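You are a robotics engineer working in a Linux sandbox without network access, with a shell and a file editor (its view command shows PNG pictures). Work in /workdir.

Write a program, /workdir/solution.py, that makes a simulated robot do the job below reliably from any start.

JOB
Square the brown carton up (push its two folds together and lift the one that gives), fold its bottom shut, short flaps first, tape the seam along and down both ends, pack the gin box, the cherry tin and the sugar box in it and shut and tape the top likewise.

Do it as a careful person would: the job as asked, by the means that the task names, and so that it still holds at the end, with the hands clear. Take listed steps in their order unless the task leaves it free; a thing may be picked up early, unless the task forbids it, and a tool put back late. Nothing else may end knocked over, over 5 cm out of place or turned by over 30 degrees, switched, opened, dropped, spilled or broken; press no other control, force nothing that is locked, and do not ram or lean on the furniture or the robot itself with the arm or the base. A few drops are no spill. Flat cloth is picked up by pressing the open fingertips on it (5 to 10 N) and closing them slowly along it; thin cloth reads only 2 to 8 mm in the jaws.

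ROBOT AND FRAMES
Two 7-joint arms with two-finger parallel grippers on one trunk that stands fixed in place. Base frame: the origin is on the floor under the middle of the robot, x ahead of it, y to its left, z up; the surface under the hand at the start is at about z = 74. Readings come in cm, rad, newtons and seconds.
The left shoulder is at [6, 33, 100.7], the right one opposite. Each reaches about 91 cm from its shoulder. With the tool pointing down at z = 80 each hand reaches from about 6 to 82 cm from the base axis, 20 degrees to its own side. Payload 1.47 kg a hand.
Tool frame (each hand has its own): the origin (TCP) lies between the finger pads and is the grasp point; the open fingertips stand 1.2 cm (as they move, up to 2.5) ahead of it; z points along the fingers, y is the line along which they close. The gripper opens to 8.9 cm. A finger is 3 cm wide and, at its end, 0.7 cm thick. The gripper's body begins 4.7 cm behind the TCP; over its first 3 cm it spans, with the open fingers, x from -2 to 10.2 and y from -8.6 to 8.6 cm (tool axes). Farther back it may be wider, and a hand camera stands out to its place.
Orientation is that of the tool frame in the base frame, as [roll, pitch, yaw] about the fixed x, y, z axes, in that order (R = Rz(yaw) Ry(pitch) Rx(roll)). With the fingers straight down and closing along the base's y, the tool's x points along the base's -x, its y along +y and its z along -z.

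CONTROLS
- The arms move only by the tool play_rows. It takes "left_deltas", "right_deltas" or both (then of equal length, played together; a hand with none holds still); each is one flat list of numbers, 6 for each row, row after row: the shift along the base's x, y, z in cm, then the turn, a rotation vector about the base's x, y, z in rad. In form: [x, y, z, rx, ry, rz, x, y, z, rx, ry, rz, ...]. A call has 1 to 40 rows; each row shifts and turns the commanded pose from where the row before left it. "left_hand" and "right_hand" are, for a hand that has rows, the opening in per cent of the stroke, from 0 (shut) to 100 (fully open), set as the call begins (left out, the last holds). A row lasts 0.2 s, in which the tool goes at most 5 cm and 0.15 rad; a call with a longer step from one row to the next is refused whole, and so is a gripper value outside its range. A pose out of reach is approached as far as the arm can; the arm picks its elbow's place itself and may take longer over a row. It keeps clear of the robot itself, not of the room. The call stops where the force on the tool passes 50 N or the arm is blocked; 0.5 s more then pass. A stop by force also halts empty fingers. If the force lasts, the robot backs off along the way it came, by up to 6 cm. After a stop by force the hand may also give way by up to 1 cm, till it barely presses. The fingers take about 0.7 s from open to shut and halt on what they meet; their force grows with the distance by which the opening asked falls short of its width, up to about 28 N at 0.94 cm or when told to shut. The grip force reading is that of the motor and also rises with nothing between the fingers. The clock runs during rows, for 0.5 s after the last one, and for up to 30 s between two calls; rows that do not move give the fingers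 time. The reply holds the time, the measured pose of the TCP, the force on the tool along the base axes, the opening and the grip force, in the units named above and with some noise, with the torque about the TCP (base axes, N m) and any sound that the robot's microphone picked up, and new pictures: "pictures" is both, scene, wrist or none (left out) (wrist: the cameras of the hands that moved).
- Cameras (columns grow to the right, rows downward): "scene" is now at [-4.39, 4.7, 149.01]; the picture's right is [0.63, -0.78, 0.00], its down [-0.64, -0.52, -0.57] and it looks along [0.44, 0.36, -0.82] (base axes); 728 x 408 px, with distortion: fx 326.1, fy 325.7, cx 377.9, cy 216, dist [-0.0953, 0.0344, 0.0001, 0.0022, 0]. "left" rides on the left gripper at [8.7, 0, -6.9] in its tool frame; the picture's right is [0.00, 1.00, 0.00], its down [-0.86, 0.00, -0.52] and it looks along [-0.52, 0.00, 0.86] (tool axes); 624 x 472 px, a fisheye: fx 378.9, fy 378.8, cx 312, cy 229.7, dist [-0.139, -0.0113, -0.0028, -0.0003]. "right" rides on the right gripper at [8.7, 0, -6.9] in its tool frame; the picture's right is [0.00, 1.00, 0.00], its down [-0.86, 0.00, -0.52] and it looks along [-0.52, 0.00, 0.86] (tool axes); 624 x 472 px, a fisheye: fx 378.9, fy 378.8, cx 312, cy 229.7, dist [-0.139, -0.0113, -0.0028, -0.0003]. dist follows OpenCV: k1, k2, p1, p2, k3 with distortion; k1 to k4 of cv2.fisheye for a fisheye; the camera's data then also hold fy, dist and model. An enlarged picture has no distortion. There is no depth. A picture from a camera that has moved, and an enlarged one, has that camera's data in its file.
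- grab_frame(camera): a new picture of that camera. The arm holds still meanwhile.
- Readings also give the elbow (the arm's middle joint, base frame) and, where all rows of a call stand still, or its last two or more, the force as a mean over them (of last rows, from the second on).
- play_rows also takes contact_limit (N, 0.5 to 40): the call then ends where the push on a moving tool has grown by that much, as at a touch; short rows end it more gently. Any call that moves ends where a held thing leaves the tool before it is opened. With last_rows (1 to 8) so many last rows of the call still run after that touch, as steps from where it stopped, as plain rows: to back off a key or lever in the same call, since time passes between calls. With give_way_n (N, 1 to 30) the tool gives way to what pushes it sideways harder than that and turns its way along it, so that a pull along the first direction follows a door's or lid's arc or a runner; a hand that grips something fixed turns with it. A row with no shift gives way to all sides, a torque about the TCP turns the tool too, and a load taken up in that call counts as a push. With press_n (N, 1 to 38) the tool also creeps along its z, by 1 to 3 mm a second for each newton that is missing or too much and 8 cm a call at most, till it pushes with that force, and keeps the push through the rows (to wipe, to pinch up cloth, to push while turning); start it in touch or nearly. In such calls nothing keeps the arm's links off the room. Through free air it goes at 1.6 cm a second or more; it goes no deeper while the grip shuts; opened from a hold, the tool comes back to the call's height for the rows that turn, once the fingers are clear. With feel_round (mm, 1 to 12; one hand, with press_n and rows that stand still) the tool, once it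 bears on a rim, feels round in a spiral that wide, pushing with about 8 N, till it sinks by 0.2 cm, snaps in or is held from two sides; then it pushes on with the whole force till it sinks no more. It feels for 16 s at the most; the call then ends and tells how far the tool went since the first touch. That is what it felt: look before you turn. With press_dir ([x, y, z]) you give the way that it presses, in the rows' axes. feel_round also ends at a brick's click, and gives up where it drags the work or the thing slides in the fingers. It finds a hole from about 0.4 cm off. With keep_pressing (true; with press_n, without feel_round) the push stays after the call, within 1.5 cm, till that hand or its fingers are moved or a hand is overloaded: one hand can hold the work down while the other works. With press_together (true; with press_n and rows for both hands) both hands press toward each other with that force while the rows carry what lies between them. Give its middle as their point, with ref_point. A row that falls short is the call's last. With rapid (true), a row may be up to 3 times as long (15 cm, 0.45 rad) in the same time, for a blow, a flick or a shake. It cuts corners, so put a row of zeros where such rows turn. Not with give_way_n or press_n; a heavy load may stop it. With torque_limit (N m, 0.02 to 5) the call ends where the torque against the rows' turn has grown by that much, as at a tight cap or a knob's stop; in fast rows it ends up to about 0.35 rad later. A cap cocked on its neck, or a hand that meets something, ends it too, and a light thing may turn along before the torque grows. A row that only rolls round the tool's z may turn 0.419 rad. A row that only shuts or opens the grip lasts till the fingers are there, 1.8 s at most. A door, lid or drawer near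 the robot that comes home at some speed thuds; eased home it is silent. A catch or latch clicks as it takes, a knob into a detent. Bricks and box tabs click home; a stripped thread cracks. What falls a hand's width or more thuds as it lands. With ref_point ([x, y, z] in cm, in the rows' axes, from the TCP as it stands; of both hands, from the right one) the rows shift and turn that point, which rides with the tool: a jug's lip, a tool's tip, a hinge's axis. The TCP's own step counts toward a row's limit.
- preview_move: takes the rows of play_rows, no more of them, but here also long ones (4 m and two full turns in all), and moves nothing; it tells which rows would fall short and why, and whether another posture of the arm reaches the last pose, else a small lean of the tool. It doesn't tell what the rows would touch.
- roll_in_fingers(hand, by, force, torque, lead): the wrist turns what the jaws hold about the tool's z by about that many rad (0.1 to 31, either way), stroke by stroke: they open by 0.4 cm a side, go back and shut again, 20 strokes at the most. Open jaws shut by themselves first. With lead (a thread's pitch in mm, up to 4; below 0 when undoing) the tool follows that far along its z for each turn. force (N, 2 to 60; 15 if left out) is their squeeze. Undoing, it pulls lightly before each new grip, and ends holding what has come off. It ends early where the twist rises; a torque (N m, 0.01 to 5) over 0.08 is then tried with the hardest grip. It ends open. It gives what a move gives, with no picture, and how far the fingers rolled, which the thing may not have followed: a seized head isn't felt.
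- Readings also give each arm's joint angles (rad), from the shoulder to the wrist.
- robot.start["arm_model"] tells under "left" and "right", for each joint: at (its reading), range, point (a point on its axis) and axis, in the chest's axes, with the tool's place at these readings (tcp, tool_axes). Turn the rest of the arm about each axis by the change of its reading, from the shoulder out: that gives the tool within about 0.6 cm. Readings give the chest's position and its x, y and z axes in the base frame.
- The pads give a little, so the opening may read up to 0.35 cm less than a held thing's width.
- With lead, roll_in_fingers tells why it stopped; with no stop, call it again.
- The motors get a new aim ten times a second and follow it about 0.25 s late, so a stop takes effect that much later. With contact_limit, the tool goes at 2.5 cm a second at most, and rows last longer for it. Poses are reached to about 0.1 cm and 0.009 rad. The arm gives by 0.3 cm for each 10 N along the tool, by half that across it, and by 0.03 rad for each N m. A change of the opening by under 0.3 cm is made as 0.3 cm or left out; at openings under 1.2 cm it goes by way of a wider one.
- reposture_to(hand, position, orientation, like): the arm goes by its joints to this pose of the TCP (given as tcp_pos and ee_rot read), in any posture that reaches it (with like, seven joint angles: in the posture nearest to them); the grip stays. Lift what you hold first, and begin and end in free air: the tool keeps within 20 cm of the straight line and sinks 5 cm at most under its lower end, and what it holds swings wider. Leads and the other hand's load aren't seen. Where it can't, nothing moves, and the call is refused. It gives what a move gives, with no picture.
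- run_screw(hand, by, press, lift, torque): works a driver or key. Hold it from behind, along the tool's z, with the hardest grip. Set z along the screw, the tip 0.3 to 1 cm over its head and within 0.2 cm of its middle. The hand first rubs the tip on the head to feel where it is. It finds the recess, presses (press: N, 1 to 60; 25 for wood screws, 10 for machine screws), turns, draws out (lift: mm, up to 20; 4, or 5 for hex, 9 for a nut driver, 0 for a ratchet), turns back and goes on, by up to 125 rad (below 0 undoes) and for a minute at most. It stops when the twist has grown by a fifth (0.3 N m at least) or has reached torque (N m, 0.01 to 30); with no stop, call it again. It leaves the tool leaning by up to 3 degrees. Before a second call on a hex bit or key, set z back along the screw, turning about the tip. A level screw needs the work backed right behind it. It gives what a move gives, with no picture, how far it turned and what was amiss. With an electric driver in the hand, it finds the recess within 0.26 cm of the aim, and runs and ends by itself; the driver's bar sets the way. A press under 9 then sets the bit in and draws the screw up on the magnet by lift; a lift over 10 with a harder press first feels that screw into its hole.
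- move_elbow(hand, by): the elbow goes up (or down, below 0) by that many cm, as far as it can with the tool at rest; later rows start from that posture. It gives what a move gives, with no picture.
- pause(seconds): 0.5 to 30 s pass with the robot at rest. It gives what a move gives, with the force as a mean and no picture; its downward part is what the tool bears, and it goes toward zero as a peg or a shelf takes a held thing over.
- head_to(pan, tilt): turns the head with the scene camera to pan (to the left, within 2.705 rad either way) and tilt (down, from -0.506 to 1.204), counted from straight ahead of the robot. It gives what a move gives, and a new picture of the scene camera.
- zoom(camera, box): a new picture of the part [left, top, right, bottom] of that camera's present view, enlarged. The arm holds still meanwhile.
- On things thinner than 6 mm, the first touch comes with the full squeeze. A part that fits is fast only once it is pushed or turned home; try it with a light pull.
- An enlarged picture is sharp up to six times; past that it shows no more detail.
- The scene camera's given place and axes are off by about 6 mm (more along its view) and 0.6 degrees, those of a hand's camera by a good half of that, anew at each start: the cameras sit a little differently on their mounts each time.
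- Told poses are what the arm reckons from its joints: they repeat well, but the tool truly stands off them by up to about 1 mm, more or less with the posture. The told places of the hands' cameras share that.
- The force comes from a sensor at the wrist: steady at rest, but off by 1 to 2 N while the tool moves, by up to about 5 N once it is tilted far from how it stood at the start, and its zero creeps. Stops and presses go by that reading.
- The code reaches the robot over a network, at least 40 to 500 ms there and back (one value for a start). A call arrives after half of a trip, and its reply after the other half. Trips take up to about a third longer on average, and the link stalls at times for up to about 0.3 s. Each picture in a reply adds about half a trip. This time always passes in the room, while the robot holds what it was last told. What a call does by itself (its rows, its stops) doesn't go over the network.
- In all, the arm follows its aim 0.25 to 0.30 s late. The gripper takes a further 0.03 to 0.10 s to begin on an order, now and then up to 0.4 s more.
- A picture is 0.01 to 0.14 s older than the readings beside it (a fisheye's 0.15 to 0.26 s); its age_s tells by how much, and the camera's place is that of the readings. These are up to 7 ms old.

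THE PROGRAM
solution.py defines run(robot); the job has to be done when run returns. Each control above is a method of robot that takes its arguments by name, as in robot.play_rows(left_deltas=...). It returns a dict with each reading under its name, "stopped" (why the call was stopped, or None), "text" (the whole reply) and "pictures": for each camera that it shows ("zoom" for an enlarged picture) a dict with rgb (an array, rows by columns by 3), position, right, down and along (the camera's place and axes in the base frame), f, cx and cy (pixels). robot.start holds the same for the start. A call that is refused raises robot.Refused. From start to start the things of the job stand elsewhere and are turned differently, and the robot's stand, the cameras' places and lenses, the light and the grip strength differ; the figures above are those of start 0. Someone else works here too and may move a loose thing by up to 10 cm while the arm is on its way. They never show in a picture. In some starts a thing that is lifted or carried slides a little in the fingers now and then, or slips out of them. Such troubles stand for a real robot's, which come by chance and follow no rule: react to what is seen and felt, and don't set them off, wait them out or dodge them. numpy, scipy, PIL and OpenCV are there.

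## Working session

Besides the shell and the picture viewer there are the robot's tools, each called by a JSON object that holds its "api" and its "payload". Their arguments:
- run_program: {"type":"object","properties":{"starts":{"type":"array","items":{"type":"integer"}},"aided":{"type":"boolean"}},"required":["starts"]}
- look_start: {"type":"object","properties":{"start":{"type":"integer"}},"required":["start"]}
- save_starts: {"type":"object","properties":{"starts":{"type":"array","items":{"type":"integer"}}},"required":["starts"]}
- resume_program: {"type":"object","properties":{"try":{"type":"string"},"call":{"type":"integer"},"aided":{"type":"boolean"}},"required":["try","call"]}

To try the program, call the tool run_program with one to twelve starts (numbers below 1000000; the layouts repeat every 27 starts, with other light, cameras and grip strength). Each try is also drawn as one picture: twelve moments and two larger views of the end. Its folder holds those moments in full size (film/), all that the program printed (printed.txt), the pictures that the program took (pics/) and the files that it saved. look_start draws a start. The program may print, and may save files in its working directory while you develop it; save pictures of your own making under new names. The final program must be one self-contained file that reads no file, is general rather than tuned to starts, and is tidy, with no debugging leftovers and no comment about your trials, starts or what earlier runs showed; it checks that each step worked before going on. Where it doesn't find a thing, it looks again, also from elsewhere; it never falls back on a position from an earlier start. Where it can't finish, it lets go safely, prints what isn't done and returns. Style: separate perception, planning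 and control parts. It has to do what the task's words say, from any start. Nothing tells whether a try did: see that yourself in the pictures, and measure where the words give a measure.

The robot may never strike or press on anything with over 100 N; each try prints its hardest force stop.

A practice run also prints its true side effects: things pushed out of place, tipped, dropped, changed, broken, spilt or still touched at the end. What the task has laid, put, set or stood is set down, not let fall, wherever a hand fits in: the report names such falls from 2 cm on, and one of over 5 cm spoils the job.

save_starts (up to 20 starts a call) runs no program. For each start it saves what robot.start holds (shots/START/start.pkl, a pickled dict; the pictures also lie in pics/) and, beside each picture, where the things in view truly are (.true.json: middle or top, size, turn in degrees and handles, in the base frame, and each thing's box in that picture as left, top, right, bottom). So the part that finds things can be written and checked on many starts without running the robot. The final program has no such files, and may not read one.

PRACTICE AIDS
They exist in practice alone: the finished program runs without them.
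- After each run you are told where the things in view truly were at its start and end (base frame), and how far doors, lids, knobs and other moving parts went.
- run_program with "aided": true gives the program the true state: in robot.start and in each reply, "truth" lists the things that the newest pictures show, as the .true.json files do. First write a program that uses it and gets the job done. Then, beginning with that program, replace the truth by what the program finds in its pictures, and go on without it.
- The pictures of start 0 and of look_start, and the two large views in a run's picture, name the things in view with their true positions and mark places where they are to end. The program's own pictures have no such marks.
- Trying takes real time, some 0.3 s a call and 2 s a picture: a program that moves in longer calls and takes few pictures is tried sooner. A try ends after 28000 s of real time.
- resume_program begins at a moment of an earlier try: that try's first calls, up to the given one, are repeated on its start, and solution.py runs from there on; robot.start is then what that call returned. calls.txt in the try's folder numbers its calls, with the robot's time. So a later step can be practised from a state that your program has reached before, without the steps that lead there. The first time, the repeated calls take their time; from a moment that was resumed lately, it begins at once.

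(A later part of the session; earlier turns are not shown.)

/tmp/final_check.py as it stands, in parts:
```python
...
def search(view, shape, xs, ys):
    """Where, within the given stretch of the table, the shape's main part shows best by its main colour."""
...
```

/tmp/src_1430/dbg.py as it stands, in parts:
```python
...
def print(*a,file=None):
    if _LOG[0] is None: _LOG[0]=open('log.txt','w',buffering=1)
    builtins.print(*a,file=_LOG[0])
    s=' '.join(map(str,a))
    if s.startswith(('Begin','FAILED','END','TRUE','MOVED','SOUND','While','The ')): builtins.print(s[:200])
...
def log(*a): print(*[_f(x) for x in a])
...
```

```bash
cd /workdir; f(){ grep -v '^  roll\|^choose\|^  File\|^    \|^Traceback\|^<run\|^$\|^carton\|^  # ' | sed 's/| l \[[^|]*|//' | cut -c1-190; }; echo 77; sed -n '/== 7 return/,$p' runs/079_start77/log.txt | f
```

```text
77
== 7 return_gun call 187 t 314.9
SOUND 191 heard: thud
STOP stopped in row 6 (right hand): the held thing left the tool; the commanded pose is now the measured one
at t 324.1  r [59.81, -22.13, 86.78] F[-0.1, -0.3, 0.3] w0.0
Beginning a step anew: a move did not get to its end: stopped in row 6 (right hand): the held thing left the tool; the commanded pose is now the measured one.
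TROUBLE t 324.1  r [59.81, -22.13, 86.78] F[-0.1, -0.3, 0.3] w0.0
  repo 197 right [ 0.62 -0.06 -0.45  2.33 -1.15  0.24  1.32] -> [ 0.04 -0.94 -0.01  2.18 -0.01  1.9  -0.24] off 0.00 max 1.66 dt 2.7 clear 11.3 []
sight tape gun (55.6 -21.4 -6.1) (52.6 -21.5 -18.1) 0.0 1.0
find tape gun (51.7 -26.9 23.0) 0.65 upturned 
hoist (51.7 -26.9 23.0)
  repo 200 right [ 0.04 -0.94 -0.01  2.18 -0.01  1.9  -0.24] -> [-0.6  -0.53  0.61  2.52  0.69  0.76  2.29] off 0.01 max 2.53 dt 4.8 clear 18.1 []
hoisted t 360.7  r [48.71, -28.14, 112.13] F[0.2, 0.4, -4.2] w2.21
  gun ([50.7, -29.1, 97.4], 24.0, 105, [[47.9, -28.5, 106.5]])
  repo 207 right [-0.77 -0.22  0.77  1.76  0.15  1.54  2.73] -> [ 0.13  0.28  0.07  1.23 -0.02  1.62  0.42] off 0.11 max 2.30 dt 4.0 clear 15.3 ['stopped (right hand): the held thing left th
Beginning a step anew: a move did not get to its end: stopped (right hand): the held thing left the tool; the commanded pose is now the measured one.
TROUBLE t 364.7  r [59.66, -22.85, 112.64] F[0.8, 0.8, -0.6] w0.0
  repo 212 right [ 0.13  0.28  0.07  1.23 -0.02  1.62  0.42] -> [ 0.03 -0.94 -0.01  2.18 -0.01  1.9  -0.24] off 0.00 max 1.22 dt 2.4 clear 17.7 []
sight tape gun (55.6 -21.4 -6.1) (52.8 -22.3 -18.1) 0.0 1.0
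find tape gun (55.0 -8.1 -121.7) 0.93  
hoist (55.0 -8.1 -121.7)
  repo 215 right [ 0.03 -0.94 -0.01  2.18 -0.01  1.9  -0.24] -> [0.39 0.04 0.03 2.14 0.67 0.53 2.04] off 0.07 max 2.28 dt 4.8 clear 3.3 []
STOP stopped in row 22 (right hand): the force on the tool changed by as much as was asked; the commanded pose now lies on the row's line, as far along as the tool got
at t 388.1  r [56.1, -6.29, 79.36] F[-1.8, 0.1, 1.4] w5.48
Beginning a step anew: something is in the way of a hand.
TROUBLE t 388.1  r [56.1, -6.29, 79.36] F[-1.8, 0.1, 1.4] w5.48
  repo 222 right [ 0.44  0.04 -0.02  2.14  0.67  0.55  2.04] -> [ 0.86 -0.58 -0.15  2.13  0.15  1.35  1.37] off 0.06 max 0.81 dt 1.8 clear 3.4 []
  repo 223 right [ 0.86 -0.58 -0.15  2.13  0.15  1.35  1.37] -> [ 1.3  -1.18 -0.37  2.13 -0.39  2.12  0.68] off 0.09 max 0.77 dt 1.7 clear 19.0 []
sight tape gun (55.0 -8.1 -121.7) (52.1 -8.7 -133.7) 0.0 1.0
find tape gun (55.0 -8.1 -121.7) 0.93  
hoist (55.0 -8.1 -121.7)
  repo 226 right [ 1.3  -1.18 -0.37  2.13 -0.39  2.12  0.68] -> [ 0.52  0.04 -0.1   2.14  0.69  0.55  2.03] off 0.06 max 1.58 dt 3.7 clear 3.4 []
STOP stopped in row 22 (right hand): the force on the tool changed by as much as was asked; the commanded pose now lies on the row's line, as far along as the tool got
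at t 416.4  r [56.04, -6.21, 79.44] F[-2.2, -0.3, 2.6] w5.48
Beginning a step anew: something is in the way of a hand.
TROUBLE t 416.4  r [56.04, -6.21, 79.44] F[-2.2, -0.3, 2.6] w5.48
  repo 233 right [ 0.45  0.04 -0.02  2.15  0.67  0.53  2.04] -> [ 0.86 -0.58 -0.15  2.13  0.15  1.35  1.37] off 0.06 max 0.82 dt 1.7 clear 3.3 []
  repo 234 right [ 0.86 -0.58 -0.15  2.13  0.15  1.35  1.37] -> [ 1.3  -1.18 -0.36  2.13 -0.4   2.12  0.67] off 0.09 max 0.78 dt 1.7 clear 18.9 []
sight tape gun (55.0 -8.1 -121.7) (52.1 -8.7 -133.7) 0.0 1.0
find tape gun (55.0 -8.1 -121.7) 0.93  
shove (55.0 -8.1 -121.7) [9.   0.16 0.  ] (8, 0)
  gun None
  repo 238 right [ 1.3  -1.18 -0.36  2.13 -0.4   2.12  0.67] -> [ 0.35 -0.13 -0.1   2.13  0.14  1.1   1.76] off 0.03 max 1.09 dt 3.2 clear 11.2 []
STOP stopped in row 4 (right hand): the force on the tool changed by as much as was asked; the commanded pose now lies on the row's line, as far along as the tool got
at t 442.4  r [48.26, -19.5, 81.98] F[0.1, 0.5, 0.7] w0.0
TRUE MOVE 244 red tape gun [ 51.9 -16.9  76.9] [ 53.7 -16.7  76.9] -122.0 0
drag t 445.1  r [50.03, -19.37, 81.95] F[-3.3, 0.9, 8.8] w0.0
TRUE MOVE 245 red tape gun [ 53.7 -16.7  76.9] [ 55.5 -16.7  76.9] -122.0 0
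drag t 446.1  r [51.82, -19.29, 81.96] F[-3.3, 0.5, 8.4] w0.0
TRUE MOVE 246 red tape gun [ 55.5 -16.7  76.9] [ 57.2 -16.6  76.9] -122.0 0
drag t 447.1  r [53.6, -19.21, 81.98] F[-4.2, 0.6, 9.1] w0.0
TRUE MOVE 247 red tape gun [ 57.2 -16.6  76.9] [ 59.  -16.6  76.9] -122.0 0
drag t 448.1  r [55.35, -19.19, 81.97] F[-3.2, 0.8, 8.1] w0.0
TRUE MOVE 248 red tape gun [ 59.  -16.6  76.9] [ 60.7 -16.4  76.9] -120.0 0
drag t 449.1  r [57.21, -19.16, 81.97] F[-3.7, 0.4, 8.6] w0.0
shoved t 449.1  r [57.21, -19.16, 81.97] F[-3.7, 0.4, 8.6] w0.0
  gun ([60.7, -16.4, 76.9], -120.0, 0, [[63.9, -7.5, 76.9]])
  repo 253 right [ 0.32  0.17 -0.12  1.81  0.17  1.14  1.7 ] -> [ 0.04 -0.94 -0.02  2.18 -0.01  1.9  -0.24] off 0.00 max 1.93 dt 3.0 clear 14.2 []
find tape gun (63.8 -7.4 -118.4) 0.91  
hoist (63.8 -7.4 -118.4)
  repo 255 right [ 0.04 -0.94 -0.02  2.18 -0.01  1.9  -0.24] -> [0.3  0.31 0.06 1.77 0.63 0.67 2.  ] off 0.06 max 2.23 dt 4.2 clear 3.5 []
STOP stopped in row 23 (right hand): the force on the tool changed by as much as was asked; the commanded pose now lies on the row's line, as far along as the tool got
at t 479.3  r [64.83, -5.5, 79.44] F[-1.1, 0.3, 1.0] w5.48
Beginning a step anew: something is in the way of a hand.
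TROUBLE t 479.3  r [64.83, -5.5, 79.44] F[-1.1, 0.3, 1.0] w5.48
  repo 262 right [0.35 0.31 0.   1.78 0.65 0.68 1.97] -> [ 0.04 -0.94 -0.01  2.18 -0.01  1.9  -0.24] off 0.00 max 2.21 dt 3.3 clear 3.3 []
sight tape gun (63.8 -7.4 -118.4) (60.9 -8.2 -130.4) 0.0 1.0
find tape gun (63.8 -7.4 -118.2) 0.91  
shove (63.8 -7.4 -118.2) [ 5.63 -0.02  0.  ] (8, 0)
  gun None
  repo 266 right [ 0.04 -0.94 -0.01  2.18 -0.01  1.9  -0.24] -> [ 0.78 -0.12 -0.51  2.11  0.09  1.1   1.81] off 0.05 max 2.04 dt 4.3 clear 13.6 []
STOP stopped in row 4 (right hand): the force on the tool changed by as much as was asked; the commanded pose now lies on the row's line, as far along as the tool got
at t 507.8  r [57.64, -19.13, 81.98] F[0.1, 0.3, 0.5] w0.0
drag t 510.3  r [58.83, -19.22, 81.96] F[-3.6, -0.5, 8.3] w0.0
TRUE MOVE 273 red tape gun [ 62.3 -16.4  76.9] [ 63.3 -16.3  76.9] -116.0 0
drag t 511.1  r [59.93, -19.2, 81.96] F[-3.6, -0.1, 7.9] w0.0
TRUE MOVE 274 red tape gun [ 63.3 -16.3  76.9] [ 64.3 -16.2  76.9] -114.0 0
drag t 511.9  r [61.08, -19.27, 81.97] F[-2.8, -0.2, 7.6] w0.0
TRUE MOVE 275 red tape gun [ 64.3 -16.2  76.9] [ 65.4 -16.1  76.9] -113.0 0
drag t 512.7  r [62.2, -19.18, 81.96] F[-2.2, 0.1, 7.5] w0.0
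drag t 513.5  r [63.3, -19.25, 81.97] F[-3.0, -0.4, 8.1] w0.0
shoved t 513.5  r [63.3, -19.25, 81.97] F[-3.0, -0.4, 8.1] w0.0
  gun ([66.3, -16.1, 76.9], -111.0, 0, [[68.1, -6.7, 76.9]])
  repo 281 right [ 0.56  0.41 -0.47  1.51  0.34  1.25  1.59] -> [ 0.04 -0.94 -0.01  2.18 -0.01  1.9  -0.23] off 0.01 max 1.83 dt 2.9 clear 14.7 []
find tape gun (68.0 -6.7 -110.2) 0.89  
hoist (68.0 -6.7 -110.2)
  repo 283 right [ 0.04 -0.94 -0.01  2.18 -0.01  1.9  -0.23] -> [0.34 0.61 0.02 1.23 0.28 1.09 2.17] off 0.00 max 2.41 dt 4.4 clear 3.5 []
STOP stopped in row 15 (right hand): the held thing left the tool; the commanded pose is now the measured one
at t 549.4  r [62.54, -3.92, 105.86] F[0.1, 0.3, 0.3] w0.0
Beginning a step anew: a move did not get to its end: stopped in row 15 (right hand): the held thing left the tool; the commanded pose is now the measured one.
TROUBLE t 549.4  r [62.54, -3.92, 105.86] F[0.1, 0.3, 0.3] w0.0
  repo 293 right [ 0.49  0.54 -0.07  1.06  0.11  1.47  2.35] -> [ 0.04 -0.94 -0.02  2.18 -0.01  1.9  -0.24] off 0.00 max 2.59 dt 3.7 clear 11.0 []
sight tape gun (68.0 -6.7 -110.2) (65.1 -7.6 -122.2) 0.0 1.0
find tape gun (63.8 -3.2 93.2) 0.4  
  repo 296 right [ 0.04 -0.94 -0.02  2.18 -0.01  1.9  -0.24] -> [ 0.48  0.27  0.02  1.52 -0.    1.35 -1.07] off 0.01 max 1.20 dt 3.1 clear 8.0 []
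find tape gun (64.4 -2.6 102.0) 0.48  on side
  repo 299 right [ 0.48  0.27  0.02  1.52 -0.01  1.35 -1.07] -> [ 0.71  0.45  0.01  1.26 -0.01  1.43 -0.85] off 0.03 max 0.26 dt 2.0 clear 8.1 []
find tape gun (62.7 -10.8 -167.7) 0.34 upturned 
FAILED in 7 return_gun
  repo 305 right [ 0.71  0.45  0.01  1.27 -0.01  1.43 -0.85] -> [ 0.04 -0.94 -0.01  2.18 -0.01  1.9  -0.23] off 0.01 max 1.39 dt 2.4 clear 8.1 []
END after 7 return_gun call 305 real 1039
```

```bash
cd /workdir; cat > dev/drops.py <<'EOF'
import glob,re,sys
n=0
for d in sorted(sum([glob.glob(f'runs/{r}_start*') for r in sys.argv[1:]],[])):
    L=open(d+'/log.txt').read().split('\n'); tg=None; step=''
    for i,l in enumerate(L):
        if l.startswith('== '): step=l.split(' call')[0][3:]
        m=re.match(r'(gripped|hoisted) t ([\d.]+)',l)
        if m: tg=float(m[2]); n+=1
        if l.startswith('Beginning') and ('(right hand): the held' in l or 'gun has slid' in l):
            t=next((x for x in L[i:] if x.startswith('TROUBLE')),'')
            m=re.search(r't ([\d.]+).*\| r (\[[^]]*\]).* w([\d.]+)$',t)
            f=next((x for x in L[i:] if x.startswith('find tape gun')),'')
            print(d[5:],step,'slid' if 'slid' in l else 'out','dt %.0f'%(float(m[1])-tg) if tg else '',m[2],m[3],'->',f[14:60])
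print(n,'grips')
EOF
python3 dev/drops.py 063 064 065 066 067 068 069 070 072 079 2>&1 | tail -40; ls runs | cut -c1-3 | uniq -c | tail -22 | tr '\n' ' '
```

```text
065_start18 rescue out  [40.83, -8.05, 98.63] 0.0 -> (35.5 -4.7 1.3) 0.84 True
066_start18 19 return_gun out  [41.44, -7.9, 86.31] 0.0 -> (37.2 -7.8 -1.0) 0.92 False False
066_start4 6 tape out  [52.81, -14.98, 107.47] 0.0 -> (49.4 -11.1 -5.8) 0.93 False False
067_start28 6 tape out dt 6 [54.88, -21.33, 102.67] 0.0 -> (50.6 -27.7 -2.9) 0.74 True False
067_start30 6 tape out dt 4 [59.96, -19.91, 98.72] 0.0 -> (56.2 -19.3 10.2) 0.94 False False
067_start30 6 tape out dt 5 [59.96, -19.91, 98.73] 0.0 -> (56.2 -19.3 10.2) 0.94 False False
067_start32 18 tape slid dt 30 [66.47, 6.56, 107.21] 2.21 -> 
067_start33 18 tape slid dt 27 [66.66, 6.64, 107.12] 2.19 -> (53.1 6.5 -5.7) 0.47 False False
067_start33 19 return_gun out dt 99 [48.29, -9.2, 107.11] 0.0 -> (53.1 6.5 -5.7) 0.47 False False
068_start0 rescue out  [47.88, -16.97, 77.42] 2.19 -> (61.6 -50.7 -53.8) 0.0 False False
069_start44 18 tape out dt 3 [55.01, -22.33, 92.24] 0.0 -> (50.1 -26.3 9.3) 0.7 True False
070_start52 7 return_gun out dt 126 [68.27, -25.72, 90.2] 0.0 -> (64.5 -29.0 8.7) 0.7 True False
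070_start61 18 tape slid dt 33 [69.13, 2.93, 108.69] 2.68 -> (64.6 -30.0 0.0) 0.92 False False
072_start63 6 tape out dt 3 [68.59, -29.71, 96.88] 0.0 -> (60.1 -35.3 2.3) 0.92 False False False
072_start63 6 tape out dt 2 [67.61, -27.33, 86.57] 0.0 -> 
072_start71 6 tape out dt 3 [53.99, -22.23, 97.5] 0.0 -> (49.5 -27.4 -4.4) 0.85 True False False
079_start76 19 return_gun out dt 109 [68.6, -28.24, 86.86] 0.0 -> (69.8 -34.9 22.8) 0.96  
079_start77 7 return_gun out dt 105 [59.81, -22.13, 86.78] 0.0 -> (51.7 -26.9 23.0) 0.65 upturned 
079_start77 7 return_gun out dt 4 [59.66, -22.85, 112.64] 0.0 -> (55.0 -8.1 -121.7) 0.93  
079_start77 7 return_gun out dt 189 [62.54, -3.92, 105.86] 0.0 -> (63.8 -3.2 93.2) 0.4  
079_start80 7 return_gun out dt 110 [52.05, -23.2, 98.7] 0.0 -> (46.5 -20.0 -35.2) 0.78  
079_start80 7 return_gun out dt 7 [48.72, -9.35, 114.84] 0.0 -> (79.2 15.9 -138.3) 0.49  on side
127 grips
      8 058       1 059       1 060       2 061       2 062       2 063       2 064       2 065       6 066      12 067       4 068      12 069      12 070       8 071      12 072       1 073       4 074       4 075       4 076       3 077       2 078      12 079 
```

```bash
cd /workdir; f(){ grep -v '^  roll\|^choose\|^  File\|^    \|^Traceback\|^<run\|^$\|^carton\|^  # \|^left_\|^right_\|^chest\|^head\|^TRUE\|^drag' | sed 's/| l \[[^|]*|//' | cut -c1-190; }; echo 99; sed -n '/== 18 tape/,/Beginning/p' runs/079_start99/log.txt | f; grep -m1 -A22 'SOUND short' runs/079_start99/log.txt | grep right_; echo 76;  sed -n '/== 18 tape/,$p' runs/079_start76/log.txt | f; echo 78; grep -B12 -A8 'passed its limit' runs/079_start78/log.txt | f | head -30
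```

```text
99
== 18 tape call 348 t 663.3
  repo 349 left [ 0.41 -0.69  0.01  2.74  0.3   0.7   2.01] -> [ 0.06 -0.94 -0.    2.18  0.    1.9  -0.2 ] off 0.01 max 2.21 dt 3.5 clear 5.3 []
  repo 351 right [-0.03 -0.94  0.01  2.18  0.01  1.9  -0.28] -> [ 0.04 -0.1   0.74  2.59 -1.27  0.65  2.18] off 0.02 max 2.46 dt 5.3 clear 4.0 []
sight tape gun (38.1 -9.0 -18.0) (38.1 -9.0 -17.9) 0.93 0.05
gripped t 687.5  r [42.33, -10.36, 76.89] F[0.9, -1.7, 0.3] w2.21
The gun has to swing [ 0.22 -0.42  0.56  2.54 -0.74  0.72  1.6 ]
  repo 366 right [ 0.22 -0.42  0.56  2.54 -0.74  0.72  1.6 ] -> [ 1.3  -0.41 -0.65  2.42  1.29  0.3   0.37] off 0.04 max 2.02 dt 3.6 clear 2.4 []
weights [ 2.   0.3 -5.1] [ 1.5  0.1 -5.4] [ 0.84  0.48 -0.76  1.31  1.12  1.51  1.32]
  slip h [ 0.32  0.   -0.26] about v -2.5 about w -0.5
  repo 370 left [ 0.06 -0.94 -0.    2.18  0.    1.9  -0.2 ] -> [ 0.74 -0.45  0.02  2.55 -0.33  0.9   1.19] off 0.04 max 1.39 dt 2.9 clear 3.8 []
held t 713.4  r [59.58, 1.6, 111.36] F[1.5, 0.2, -5.3] w2.21
seat [ 0.05 -0.02 -0.57] [ 0.3   0.04 -0.72]
aside t 749.2  r [51.22, 14.91, 105.38] F[2.2, 0.3, 3.0] w2.21
  slip h [ 0.35 -0.15 -0.37] about v -2.1 about w 0.3
  slip h [ 0.2   0.01 -0.22] about v -3.0 about w -0.9
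  repo 418 left [ 0.84 -0.58 -0.64  2.69  0.02  0.58  0.5 ] -> [ 0.06 -0.94 -0.    2.18  0.    1.9  -0.2 ] off 0.01 max 1.32 dt 2.6 clear 6.6 []
tape contrast [0.35 0.35 0.35 0.36 0.36 0.35 0.36 0.36 0.36 0.36 0.37 0.38]
tape contrast [0.27 0.27 0.26 0.24]
== 19 return_gun call 420 t 784.7
The gun has to swing [ 2.2  -1.04 -1.1   2.12  1.98 -0.56 -0.72]
The posture was refused right [ 2.2  -1.04 -1.1   2.12  1.98 -0.56 -0.72] [ 0.81 -0.35  0.03  2.52 -0.98  0.88  1.77]
  slip h [ 0.13  0.12 -0.31] about v -2.7 about w -0.5
SOUND short time_s: 795.4
right hand out of reach, approached as far as the arm can: row 1 (row 1: joint 1, 6 at its end (1 is at the shoulder); short by 1.1 cm and 0.0 rad)
right joints allow a turn about the tool's z of: [3.665, -2.443]
at t 795.4  r [42.29, -10.86, 85.53] F[0.6, -1.3, -3.9] w2.21
Beginning a step anew: a move has ended short.
right_tcp_pos: [42.29, -10.86, 85.53]
right_ee_rot: [-3.133, -0.779, -0.326]
right_wrist_force: [0.6, -1.3, -3.9]
right_ft_torque: [0.17, 0.42, 0.1]
right_gripper_width: 2.21
right_gripper_force: 28.0
right_joint angles: [3.065, -1.025, -1.833, 2.335, 1.353, -1.653, -0.59]
right_elbow: [32.0, -29.89, 114.79]
76
== 18 tape call 428 t 829.6
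  repo 429 left [-0.01 -0.25  0.46  2.35  0.6   0.74  1.55] -> [-0.41 -0.97  0.17  2.18  0.15  1.93 -0.52] off 0.04 max 2.07 dt 3.3 clear 5.1 []
  repo 431 right [ 1.3  -1.18 -0.36  2.13 -0.4   2.13  0.68] -> [ 0.77 -0.36 -0.23  2.03  0.71  1.12 -0.59] off 0.02 max 1.26 dt 3.9 clear 25.1 []
  repo 432 right [ 0.77 -0.36 -0.23  2.03  0.71  1.12 -0.59] -> [ 0.29  0.44 -0.13  1.95  1.81  0.11 -1.83] off 0.01 max 1.25 dt 2.3 clear 6.1 []
sight tape gun (64.7 -29.1 14.8) (64.4 -29.2 14.8) 0.92 0.04
gripped t 855.2  r [68.71, -28.19, 76.88] F[0.6, 0.2, -0.1] w2.18
weights [ 0.2  0.5 -4.7] [ 0.6  0.5 -4.8] [ 0.12  0.23 -0.01  1.56  0.82  1.22  1.43]
  slip h [ 0.12  0.13 -0.22] about v -2.6 about w -0.6
  repo 453 left [-0.41 -0.97  0.17  2.17  0.15  1.93 -0.52] -> [ 0.15 -0.18  0.55  2.32 -0.14  0.74  0.76] off 0.01 max 1.28 dt 2.9 clear 3.6 []
held t 886.5  r [63.11, -11.76, 111.14] F[0.6, 0.8, -4.9] w2.18
seat [ 0.15  0.14 -0.09] [ 0.37 -0.22 -0.62]
aside t 919.9  r [59.08, 3.45, 105.6] F[1.4, 0.8, 3.6] w2.18
  slip h [ 0.6  -0.05 -0.21] about v -2.3 about w 1.0
  slip h [ 0.69  0.11 -0.27] about v -2.5 about w -0.5
  repo 501 left [ 0.01  0.01  0.3   2.19  0.61  0.77 -0.11] -> [-0.27 -0.96  0.12  2.18  0.11  1.91 -0.42] off 0.02 max 1.14 dt 2.3 clear 6.6 []
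tape contrast [0.36 0.34 0.34 0.35 0.35 0.35 0.35 0.35 0.36 0.36 0.36 0.37]
tape contrast [0.4  0.4  0.39 0.4 ]
== 19 return_gun call 503 t 954.9
SOUND 507 heard: thud
STOP stopped in row 8 (right hand): the held thing left the tool; the commanded pose is now the measured one
at t 964.5  r [68.6, -28.24, 86.86] F[0.2, 1.0, -0.7] w0.0
Beginning a step anew: a move did not get to its end: stopped in row 8 (right hand): the held thing left the tool; the commanded pose is now the measured one.
TROUBLE t 964.5  r [68.6, -28.24, 86.86] F[0.2, 1.0, -0.7] w0.0
  repo 513 right [ 2.28 -1.05 -1.67  1.87  1.39 -0.79 -2.13] -> [ 1.12 -0.59 -0.95  1.95  1.21  0.98 -1.27] off 0.64 max 1.77 dt 3.0 clear 16.0 []
  repo 514 right [ 1.12 -0.59 -0.95  1.95  1.21  0.98 -1.27] -> [ 0.78 -1.03 -0.27  2.16 -0.25  1.98  0.28] off 0.00 max 1.55 dt 2.6 clear 29.0 []
sight tape gun (64.2 -29.5 14.9) (61.4 -30.3 2.9) 0.0 1.0
find tape gun (69.8 -34.9 22.8) 0.96  
  repo 517 right [ 0.78 -1.03 -0.27  2.16 -0.25  1.98  0.28] -> [ 0.44 -0.24 -0.19  1.98  0.6   1.16 -0.7 ] off 0.01 max 0.98 dt 4.2 clear 25.7 []
  repo 518 right [ 0.44 -0.24 -0.19  1.98  0.6   1.16 -0.7 ] -> [ 0.1   0.54 -0.12  1.81  1.45  0.33 -1.7 ] off 0.01 max 0.99 dt 2.0 clear 12.4 []
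sight tape gun (69.8 -34.9 22.8) (69.6 -34.8 21.8) 0.92 0.04
  repo 521 right [ 0.1   0.54 -0.12  1.81  1.45  0.33 -1.69] -> [ 0.1   0.54 -0.11  1.81  1.47  0.31 -1.69] off 0.01 max 0.02 dt 2.1 clear 21.7 []
sight tape gun (69.6 -34.8 21.8) (69.6 -34.8 21.7) 0.91 0.04
STOP stopped in row 3 (right hand): the force on the tool changed by as much as was asked; the commanded pose now lies on the row's line, as far along as the tool got
at t 994.7  r [72.96, -33.46, 78.61] F[-0.1, 1.8, -0.1] w5.5
Beginning a step anew: something is in the way of a hand.
TROUBLE t 994.7  r [72.96, -33.46, 78.61] F[-0.1, 1.8, -0.1] w5.5
  repo 529 right [ 0.09  0.3  -0.09  2.05  1.45  0.28 -1.7 ] -> [ 0.08 -0.32 -0.07  2.12  0.72  1.08 -0.97] off 0.02 max 0.80 dt 2.1 clear 15.8 []
  repo 530 right [ 0.08 -0.32 -0.07  2.12  0.72  1.08 -0.97] -> [ 0.04 -0.94 -0.01  2.18 -0.01  1.9  -0.24] off 0.00 max 0.82 dt 1.8 clear 24.8 []
sight tape gun (69.6 -34.8 21.7) (66.6 -34.9 9.7) 0.0 1.0
find tape gun (69.8 -34.8 22.8) 0.96  
  repo 533 right [ 0.04 -0.94 -0.01  2.18 -0.01  1.9  -0.24] -> [ 0.08 -0.2  -0.08  1.99  0.72  1.11 -0.97] off 0.01 max 0.78 dt 4.0 clear 25.1 []
  repo 534 right [ 0.08 -0.2  -0.08  1.99  0.72  1.11 -0.97] -> [ 0.08  0.54 -0.09  1.8   1.44  0.32 -1.69] off 0.03 max 0.79 dt 1.8 clear 15.3 []
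sight tape gun (69.8 -34.8 22.8) (69.7 -34.8 21.7) 0.92 0.04
  repo 537 right [ 0.08  0.54 -0.09  1.81  1.44  0.32 -1.69] -> [ 0.09  0.54 -0.09  1.81  1.46  0.3  -1.69] off 0.03 max 0.02 dt 2.0 clear 21.7 []
sight tape gun (69.7 -34.8 21.7) (69.6 -34.8 21.7) 0.91 0.04
STOP stopped in row 3 (right hand): the force on the tool changed by as much as was asked; the commanded pose now lies on the row's line, as far along as the tool got
at t 1021.2  r [72.96, -33.49, 78.59] F[-0.3, 1.5, -0.1] w5.5
Beginning a step anew: something is in the way of a hand.
TROUBLE t 1021.2  r [72.96, -33.49, 78.59] F[-0.3, 1.5, -0.1] w5.5
  repo 545 right [ 0.07  0.3  -0.07  2.05  1.46  0.28 -1.72] -> [ 0.06 -0.32 -0.05  2.12  0.72  1.08 -0.98] off 0.01 max 0.80 dt 2.0 clear 15.9 []
  repo 546 right [ 0.06 -0.32 -0.05  2.12  0.72  1.08 -0.98] -> [ 0.03 -0.94 -0.02  2.19 -0.01  1.9  -0.24] off 0.01 max 0.81 dt 1.9 clear 24.8 []
sight tape gun (69.6 -34.8 21.7) (66.6 -35.0 9.7) 0.0 1.0
find tape gun (69.8 -34.8 22.9) 0.96  
shove (69.8 -34.8 22.9) [-8.44  3.13  0.  ] (8, 0)
  gun None
  repo 550 right [ 0.03 -0.94 -0.02  2.19 -0.01  1.9  -0.24] -> [-0.05  0.2   0.06  1.87  0.19  0.73  1.44] off 0.04 max 1.67 dt 4.6 clear 21.2 []
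STOP stopped in row 4 (right hand): the force on the tool changed by as much as was asked; the commanded pose now lies on the row's line, as far along as the tool got
at t 1050.7  r [80.88, -30.28, 82.04] F[0.8, 0.7, 0.1] w0.0
shoved t 1062.8  r [72.92, -27.02, 82.02] F[4.0, -0.4, 7.2] w0.0
  gun ([69.7, -26.6, 76.9], 21.0, 0, [[61.6, -31.6, 76.9]])
  repo 570 right [0.01 0.37 0.07 1.87 0.17 0.55 1.49] -> [ 0.04 -0.94 -0.02  2.18 -0.01  1.9  -0.23] off 0.01 max 1.72 dt 2.9 clear 16.6 []
find tape gun (61.6 -31.4 22.0) 0.95  
  repo 572 right [ 0.04 -0.94 -0.02  2.18 -0.01  1.9  -0.23] -> [ 0.13 -0.3  -0.08  2.13  0.87  1.07 -1.09] off 0.01 max 0.88 dt 3.5 clear 25.2 []
  repo 573 right [ 0.13 -0.3  -0.08  2.13  0.87  1.07 -1.09] -> [ 0.17  0.33 -0.09  2.09  1.78  0.24 -1.97] off 0.04 max 0.90 dt 1.9 clear 13.0 []
sight tape gun (61.6 -31.4 22.0) (61.4 -31.5 21.5) 0.91 0.04
  repo 576 right [ 0.17  0.33 -0.09  2.09  1.77  0.24 -1.97] -> [ 0.18  0.33 -0.09  2.09  1.78  0.23 -1.97] off 0.04 max 0.01 dt 2.0 clear 18.4 []
sight tape gun (61.4 -31.5 21.5) (61.5 -31.5 21.5) 0.91 0.04
gripped t 1099.5  r [65.52, -29.83, 76.85] F[0.9, 0.0, 0.0] w2.18
  slip h [ 0.17  0.03 -0.2 ] about v -1.0 about w -0.2
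laid t 1126.2  r [68.36, -28.31, 76.9] F[-0.4, 0.6, -1.6] w2.18
sight tape gun (64.2 -29.5 14.9) (64.4 -29.4 15.1) 0.92 0.03
== 20 park call 606 t 1130.0
  repo 607 right [ 0.26  0.41 -0.11  1.97  1.82  0.1  -1.86] -> [ 0.18 -0.26 -0.09  2.08  0.9   0.99 -1.05] off 0.03 max 0.92 dt 2.3 clear 12.5 []
  repo 608 right [ 0.18 -0.26 -0.09  2.08  0.9   0.99 -1.05] -> [ 0.04 -0.94 -0.01  2.19 -0.01  1.9  -0.24] off 0.01 max 0.91 dt 2.0 clear 27.2 []
END after 20 park call 608 real 1982
78
room 32.75 51.25 (82.6 9.4 0.0) fix [ 0.32 -0.24  0.64  0.    0.01 -0.01] [-0.11 -0.09  0.11  0.   -0.   -0.  ] [ 0.13  0.21 -0.65 -0.    0.    0.  ]
  gin box (71.2 32.2 -92.8) err -0.02 0.06 0.16
  sugar box (42.8 37.2 26.5) err -0.03 -0.12 1.53
  cherry tin (53.3 45.2 2.7) err -0.0 -0.11 -0.32
== 1 square call 23 t 37.5
flat (48.8 9.0 -3.8) (48.8 9.0 -3.8)
  repo 24 left [ 0.06 -0.94  0.    2.18  0.    1.9  -0.21] -> [-0.02  0.01 -0.01  2.24  0.22  0.93 -0.24] off 0.03 max 0.97 dt 6.1 clear 12.0 []
  repo 25 right [ 0.04 -0.94 -0.02  2.18 -0.01  1.9  -0.24] -> [0.37 0.05 0.08 2.19 0.01 0.9  0.51] off 0.03 max 1.01 dt 2.2 clear 12.2 []
push t 51.7  r [47.64, -11.96, 76.74] F[-3.3, -28.3, 6.5] w0.0
STOP stopped in row 17 (right hand): the force on the tool passed its limit at 50 N (the readings are from after the stop); the commanded pose is now the measured one
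at t 55.5  r [47.66, -10.19, 88.12] F[0.0, -2.5, 0.0] w0.0
  repo 35 left [ 0.07  0.07  0.02  2.3   0.23  0.76 -0.14] -> [ 0.05 -0.94  0.    2.18  0.    1.9  -0.21] off 0.01 max 1.14 dt 2.1 clear 7.7 ['stops so far: 1, the hardest at 50 N']
  repo 36 right [ 0.41  0.12  0.1   2.16 -0.    0.85  0.58] -> [ 0.04 -0.94 -0.02  2.18 -0.01  1.9  -0.24] off 0.00 max 1.06 dt 2.1 clear 10.6 ['stops so far: 1, the hardest at 50 N']
identify 3 (49.0 9.4 -3.4) [0.84 0.93 0.98 0.99 0.98 0.97 0.95 0.93 0.88 0.83 0.78 0.76 0.74 0.71 0.69 0.67 0.64 0.63 0.62 0.66 0.66 0.66 0.65 0.64 0.67 0.63] [0.96 0.98 0.99 1.   0.99 0.98 
Beginning a step anew: a move did not get to its end: stopped in row 17 (right hand): the force on the tool passed its limit at 50 N (the readings are from after the stop); the commanded pos
TROUBLE t 68.5  r [23.01, -32.99, 116.06] F[0.2, 0.1, -0.2] w2.01
  repo 41 left [ 0.05 -0.94  0.    2.18  0.    1.9  -0.21] -> [-0.03 -0.02 -0.02  2.2   0.21  1.   -0.22] off 0.02 max 0.91 dt 2.0 clear 11.6 ['stops so far: 1, the hardest at 50 N']
  repo 42 right [ 0.04 -0.94 -0.02  2.18 -0.01  1.9  -0.24] -> [0.4  0.03 0.06 2.13 0.02 0.97 0.51] off 0.03 max 0.97 dt 2.2 clear 12.2 ['stops so far: 1, the hardest at 50 N']
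push t 83.1  r [47.97, -11.11, 79.48] F[-2.9, -28.2, 5.7] w0.0
```

```bash
cd /workdir; cat src/p2_arm.py; sed -n 1,112p src/p3_plan.py
```

```text
# ================================================================ planning: free room and arm postures

@dataclass
class Bulk:
    """A box with rounded corners that stands on the table; it may lean toward its x by so many degrees."""
    spot: Spot
    half: tuple
    top: float
    rounding: float = 0.0
    lean: float = 0.0

    def distance(self, points):
        p = self.spot.local(points)
        out = np.abs(p @ turn(Y, self.lean)[:, :2]) - self.half
        aside = np.linalg.norm(np.maximum(out, 0), axis=-1) + np.minimum(out.max(-1), 0) - self.rounding
        return np.maximum(aside, p[..., 2] - self.top)


@dataclass
class Balls:
    centres: np.ndarray
    radii: np.ndarray
    top = 0.0    # there is no use in going over them

    def distance(self, points):
        return (np.linalg.norm(points[..., None, :] - self.centres, axis=-1) - self.radii).min(-1)


def bulks(things):
    """What the goods and the tape gun take up where they lie."""
    out = []
    for name, spot in things.items():
        if name == GUN:
            roll, nose = (Spot(*spot.world(p)[:2], spot.yaw) for p in (ROLL, (16, -2.5, 0)))
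            out += [Bulk(spot, (6.8, 1), 4.4), Bulk(roll, (0, 0), 5.7, 5.3), Bulk(nose, (9.5, 2.5), 5.9)]
        else:
            length, width, height = GOODS[name]
            rounding = width / 2 if length == width else 0
            out.append(Bulk(spot, (length / 2 - rounding, width / 2 - rounding), height, rounding))
    return out


def fixtures(room):
    """The leaflet, the window and the wall behind the table."""
    return [Bulk(Spot(*room.leaflet.world((6, 0, 0))[:2], room.leaflet.yaw), (6, LEAFLET + 1), 27, lean=25),
            Bulk(Spot(50, room.left + 50.5, 0), (150, 50), 200), Bulk(Spot(room.front + 119, 0, 0), (50, 200), 200)]


def clearance(points, obstacles):
    return min((bulk.distance(points).min() for bulk in obstacles), default=np.inf)


@dataclass
class Load:
    """What a hand holds, in its tool frame: balls round it (place, radius), and the side that may not point down.
    What hangs from the fingers has its balls under them (depth, radius)."""
    balls: list
    top: np.ndarray
    hanging: tuple = ()


LIGHT_LOAD = Load([], -Z)


class Arm:
    """Kinematics of one arm, on many postures at once."""

    def __init__(self, start, hand):
        model = start['arm_model'][hand]
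        chest, origin = np.array(start['chest axes']).T, np.array(start['chest position'])
        self.rest = np.array(model['at'])
        self.low, self.high = np.array(model['range']).T
        self.points = np.array(model['point']) @ chest.T + origin
        self.axes = np.array([unit(a) for a in model['axis']]) @ chest.T
        self.tcp = chest @ model['tcp'] + origin
        tool = chest @ np.array(model['tool_axes']).T
        self.tool = frame(tool[:, 2], tool[:, 0])
        self.skew = [np.cross(np.eye(3), a) for a in self.axes]
        self.side, self.load = SIDES[hand], LIGHT_LOAD

    def forward(self, q):
        spin, shift = np.tile(np.eye(3), (len(q), 1, 1)), np.zeros((len(q), 3))
        points, axes = np.empty((2, len(q), 7, 3))
        for i, (point, skew) in enumerate(zip(self.points, self.skew)):
            points[:, i], axes[:, i] = spin @ point + shift, spin @ self.axes[i]
            d = (q[:, i] - self.rest[i])[:, None, None]
            spin = spin @ (np.eye(3) + np.sin(d) * skew + (1 - np.cos(d)) * (skew @ skew))
            shift = points[:, i] - spin @ point
        return spin @ self.tcp + shift, spin @ self.tool, points, axes

    def solve(self, pose, q, rounds):
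        """Least joint motion to the pose; gives the postures and how far each falls short."""
        for _ in range(rounds):
            p, tool, points, axes = self.forward(q)
            miss = np.hstack([(pose[0] - p) / 30, rotvec(pose[1] @ tool.transpose(0, 2, 1))])
            jt = np.concatenate([np.cross(axes, p[:, None] - points) / 30, axes], axis=2)
            step = (jt @ np.linalg.solve(jt.transpose(0, 2, 1) @ jt + 1e-4 * np.eye(6), miss[..., None]))[..., 0]
            step *= 0.3 / np.maximum(np.abs(step).max(1, keepdims=True), 0.3)
            q = np.clip(q + step, self.low, self.high)
        return q, 30 * np.abs(miss).max(1)

    def balls(self, q):
        """Centres and radii of balls that hold the links, and of those that hold the hand."""
        p, tool, points, axes = self.forward(q)
        shoulder, upper, elbow, wrist = (points[:, i] for i in (1, 2, 3, 4))
        fore = wrist + axes[:, 4] * np.sum(axes[:, 4] * (elbow - wrist), 1, keepdims=True)
        out = axes[:, 3] * self.side    # the forearm is cranked to this side
        links = [(elbow + out * 7, 6), (fore + (wrist - fore) * 0.27 + out * 7, 6), (elbow - out * 2, 6)]
        links += [(upper, 7), ((shoulder + upper) / 2, 8)]
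        links += [(wrist + axes[:, 5] * s, 5.5) for s in (-3.5, 3.5)]
        links += [(fore + (wrist - fore) * s, 6) for s in (0.25, 0.5, 0.75)]
        links += [(p - tool[:, :, 2] * s, 5) for s in (22, 27)]
        parts = [((0, 3, 0), 2.5), ((0, -3, 0), 2.5), ((0, 5.5, -6), 3.2), ((0, -5.5, -6), 3.2),
                 ((8.5, 0, -7.5), 3.2), ((-3, 0, -16), 5), ((0, 0, -12), 5)]
        hand = [(p + tool @ np.array(place, float), r) for place, r in parts + self.load.balls]
        hand += [(p - Z * np.minimum(depth, p[:, 2:] - TABLE), r) for depth, r in self.load.hanging]
        return [(np.stack([c for c, _ in group], 1), np.array([r for _, r in group])) for group in (links, hand)]

    def clearance(self, q, obstacles):
        """Free room (cm) between each posture and the obstacles."""
        return np.min([(bulk.distance(centres) - radii).min(1)
                       for centres, radii in self.balls(q) for bulk in obstacles], 0)

    def margin(self, q, room):
        """Free room (cm) round each posture. Joint limits and singular postures count in; a near touch counts extra."""
        (links, radii), (hand, hand_radii) = self.balls(q)
        every, all_radii = np.concatenate([links, hand], 1), np.r_[radii, hand_radii]
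        fixed = np.min([bulk.distance(every) for bulk in fixtures(room)], 0) - all_radii + 0.5
        mast = np.hypot(every[..., 0] + 8, every[..., 1]) - all_radii - 6
        table = links[..., 2] - radii - TABLE - 6
        limits = 25 * np.minimum(q - self.low, self.high - q)
        stretch = 25 * (q[:, 3:4] - 0.35)
        singular = 12 * (np.hypot(np.sin(q[:, 1:2]), np.cos(q[:, 2:3])) - 0.25)
        upset = 25 * (self.forward(q)[1][:, 2:] @ self.load.top + 0.25)
        near = fixed + 3 * np.minimum(fixed - 1.5, 0)
        return np.concatenate([near, mast, table, limits, stretch, singular, upset], 1).min(1)

    def trace(self, q, way):
        """The postures that each of q passes through on the way's straight lines, and how far they fall short."""
        for a, b in zip(way, way[1:]):
            distance, angle = gap(a, b)
            count = int(max(distance / 3, angle / 0.12)) + 1
            for k in range(1, count + 1):
                q, short = self.solve(between(a, b, k / count), q, 3)
                yield q, short

    def follow(self, q, way, room):
        """The least margin while each posture follows the way, and where it ends."""
        worst = self.margin(q, room)
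        for after, short in self.trace(q, way):
            calm, q = 15 * (0.6 - np.abs(after - q).max(1)), after
            worst = np.minimum.reduce([worst, calm, np.where(short > 0.3, -20 - short, self.margin(q, room))])
        return worst, q

    def would_touch(self, q, way, obstacles):
        """Whether the arm would run into one of the obstacles if it followed the way from the posture."""
        free = self.clearance(np.vstack([q] + [after for after, _ in self.trace(q[None], way)]), obstacles)
        return free.min() < min(-0.3, free[0] - 0.1)

    def postures(self, pose):
        """Postures that reach the pose, with the elbow in many places."""
        toward = np.radians(bearing(pose[0] - pose[1][:, 2] * 25 - self.points[0]))
        seeds = [[toward + swing, pitch, -swing, 1.8, 0, 1.2, roll] for swing in np.linspace(-1.2, 1.2, 7)
                 for pitch in (-0.4, 0.5) for roll in (-2, 0, 2)]
        q, short = self.solve(pose, np.array(seeds), 40)
        overturned = q[np.abs(q[:, 4]) > 2]
        if len(overturned):
            righted = overturned * (1, 1, 1, 1, 1, -1, 1) - np.pi * np.sign(overturned) * (0, 0, 0, 0, 1, 0, 1)
            q, short = self.solve(pose, np.vstack([q, righted]), 20)
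        return q[short < 0.05]

    def pose(self, q):
        place, tool, _, _ = self.forward(q[None])
        return place[0], tool[0]

    def strays(self, start, end):
        """Whether the tool leaves the straight line by more than the robot allows, if the joints turn evenly."""
        path = self.forward(np.linspace(start, end, 20))[0]
        aside = np.linalg.norm(path - np.linspace(path[0], path[-1], 20), axis=1).max()
        return aside > 16 or min(path[0, 2], path[-1, 2]) - path[:, 2].min() > 3.5

    def stations(self, start, end):
        """Postures between the two, so close that the robot takes no way of its own from one to the next."""
        for count in range(1, 7):
            q = np.linspace(start, end, count + 1)
            if not any(self.strays(a, b) for a, b in zip(q, q[1:])):
                break
        return q[1:-1]

    def best_posture(self, way, room, now=None, obstacles=()):
        """The posture at the way's first pose that leaves most room: on the way, and on the swing to it from now."""
        q = self.postures(way[0])
        if not len(q):
            return -99.0, -99.0, None
        on_way, last = self.follow(q, way, room)
        on_swing = np.full(len(q), np.inf)
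        # Plain postures are preferred; an upright upper arm leaves open which way the robot turns it.
        cost = np.abs(q[:, [2, 4]]) @ (1.0, 0.4) + 3 * (np.abs(q[:, 2]) > 2.2) + 2 * (np.abs(q[:, 1]) < 0.12)
        cost += np.abs(last[:, 4]) > 2
        if now is not None:
            allowed = max(0.0, 3 - self.margin(now[None], room)[0])
            for share in np.linspace(0.06, 0.94, 15):
                passing = now + (q - now) * share
                on_swing = np.minimum.reduce([on_swing, self.margin(passing, room) + allowed,
                                              self.clearance(passing, obstacles)])
            cost += 0.1 * np.abs(q - now).sum(1)
        least = np.minimum(on_way, on_swing)
        best = np.argmax(np.minimum(least, 6) + np.minimum(least - 2, 0) - cost)
        return on_way[best], on_swing[best], q[best]


# ================================================================ planning: poses of the hands
# A plan is a dict of stages, in their order; a stage gives each hand that moves in it a list of poses.

STROKE = 8.9
SIDES = {'left': 1, 'right': -1}
PARK = {'left': (np.array([23.0, 32.0, 116.0]), frame(-Z, heading(-15))),
        'right': (np.array([23.0, -33.0, 116.0]), frame(-Z, heading(15)))}
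STOPS = {hand: [PARK[hand], shifted(PARK[hand], X * 14 - Y * 14 * side), shifted(PARK[hand], X * 24 - Y * 8 * side)]
         for hand, side in SIDES.items()}


def ways_of(plan):
    return {hand: [pose for stage in plan.values() for pose in stage.get(hand, ())]
            for hand in HANDS if any(hand in stage for stage in plan.values())}


def both(pose, values):
    """A stage in which each hand goes through pose(hand, value)."""
    return {hand: [pose(hand, value) for value in values] for hand in HANDS}


def ahead(width):
    """How far the fingertips stand ahead of the TCP."""
    return np.sqrt(30.25 - (width / 2 - 0.87) ** 2) - 3


def hand_points(pose, width):
    """Corners of the fingers, knuckles, body and camera."""
    knuckle = [np.interp(width, (0, 3.5, 6.3, 8.9), v) for v in ((5.1, 6.7, 7.8, 8.6), (-4, -4.7, -5.6, -6.8))]
    parts = [block((4.6, 10.2, 0), (0, 0, -4.7)), block((7.4, 8.4, 0), (0, 0, -15.5)),
             block((2.3, 3.4, 3.7), (-4.65, 0, -10.15)), block((3.3, 3.6, 3.2), (8.95, 0, -8.1))]
    for side in (1, -1):
        parts += [block((breadth, 1.3, 3), (0, side * (width / 2 + 0.65), ahead(width) - 2.4)) for breadth in (1, 3)]
        parts += [block((3, 0.6, 0), (0, side * (width / 2 + 0.3), ahead(width))),
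                  block((1.4, 0, 0), (0, side * knuckle[0], knuckle[1]))]
    return pose[0] + np.vstack(parts) @ pose[1].T


def pointing(spot, hand, lean, pitch):
    """Where the fingers point: down, pitched forward, with the hand leaning out to its own side."""
    return (spot.along * sin(pitch) - Z * cos(pitch)) * cos(lean) - spot.across * SIDES[hand] * sin(lean)


def outward(spot, hand, lean, pitch):
    return frame(pointing(spot, hand, lean, pitch), spot.across * SIDES[hand])


def touch(point, tool, width=0.0, x=0.0, y=0.0):
    """The pose that has the fingertips' place (x, y) at the point."""
    return point - tool @ (x, y, ahead(width)), tool


def stand(point, tool, width=0.0, y=0.0):
    """The pose that has the fingertips' lower edge at the point's height."""
    return touch(point + Z * 1.5 * abs(tool[2, 0]), tool, width, y=y)


def raised(pose, rise, top):
    """The pose raised by up to rise, toward having the fingers at the height top, and drawn in if it is far out."""
    by = np.clip(top - hand_points(pose, 4)[:, 2].min(), 0, rise)
    return shifted(pose, (Z - X * np.interp(pose[0][0], (48, 58), (0, 0.4))) * by)


@dataclass
class Swing:
    """A move by the joints, from the start pose to the end pose in the posture; margin is the room that it leaves."""
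    margin: float
    start: tuple
    end: tuple
    posture: np.ndarray


def plan_swing(arm, pose, now, way, room, obstacles):
    """A swing to the start of the way: straight there if that is clear of the obstacles, else higher up."""
    top, options = TABLE + max(bulk.top for bulk in obstacles) + 6, []
    for rise in (0, 8, 16):
        start, end = raised(pose, rise, top), raised(way[0], rise, top)
        on_rise, q = arm.follow(now[None], [pose, start], room)
        on_way, on_swing, posture = arm.best_posture([end] + way, room, q[0], obstacles)
        lost = max(0.0, min(arm.margin(now[None], room)[0], 1) - on_rise[0]) if rise else 0.0
        options.append(Swing(min(on_way + 1, on_swing - lost), start, end, posture))
        if options[-1].margin > min(2.0, on_way):
            break
    return max(options, key=lambda swing: swing.margin)


def plan_route(arm, pose, now, way, room, obstacles, stops):
    """One swing to the start of the way or, if that leaves more room, two by way of one of the stops."""
    route = [plan_swing(arm, pose, now, way, room, obstacles)]
    for stop in stops:
        least = min(swing.margin for swing in route)
        if least > 1:
            break
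        out = plan_swing(arm, pose, now, [stop], room, obstacles)
        back = plan_swing(arm, stop, out.posture, way, room, obstacles)
        if min(out.margin, back.margin) > least + 0.7:
            route = [out, back]
    return route


def lifted(pose, top):
    """The pose raised till the fingers are at the height top: straight up, unless it is near the end of its reach."""
    rise = max(0.0, top - hand_points(pose, 4)[:, 2].min())
    return shifted(pose, (Z - X * np.interp(pose[0][0], (68, 76), (0, 0.7))) * rise)


def relieved(pose, force):
    """The pose moved a little away from what pushes on it from the side."""
    push = at_height(force, 0)
    return shifted(pose, unit(push) * 2 if np.linalg.norm(push) > 5 else 0)
```

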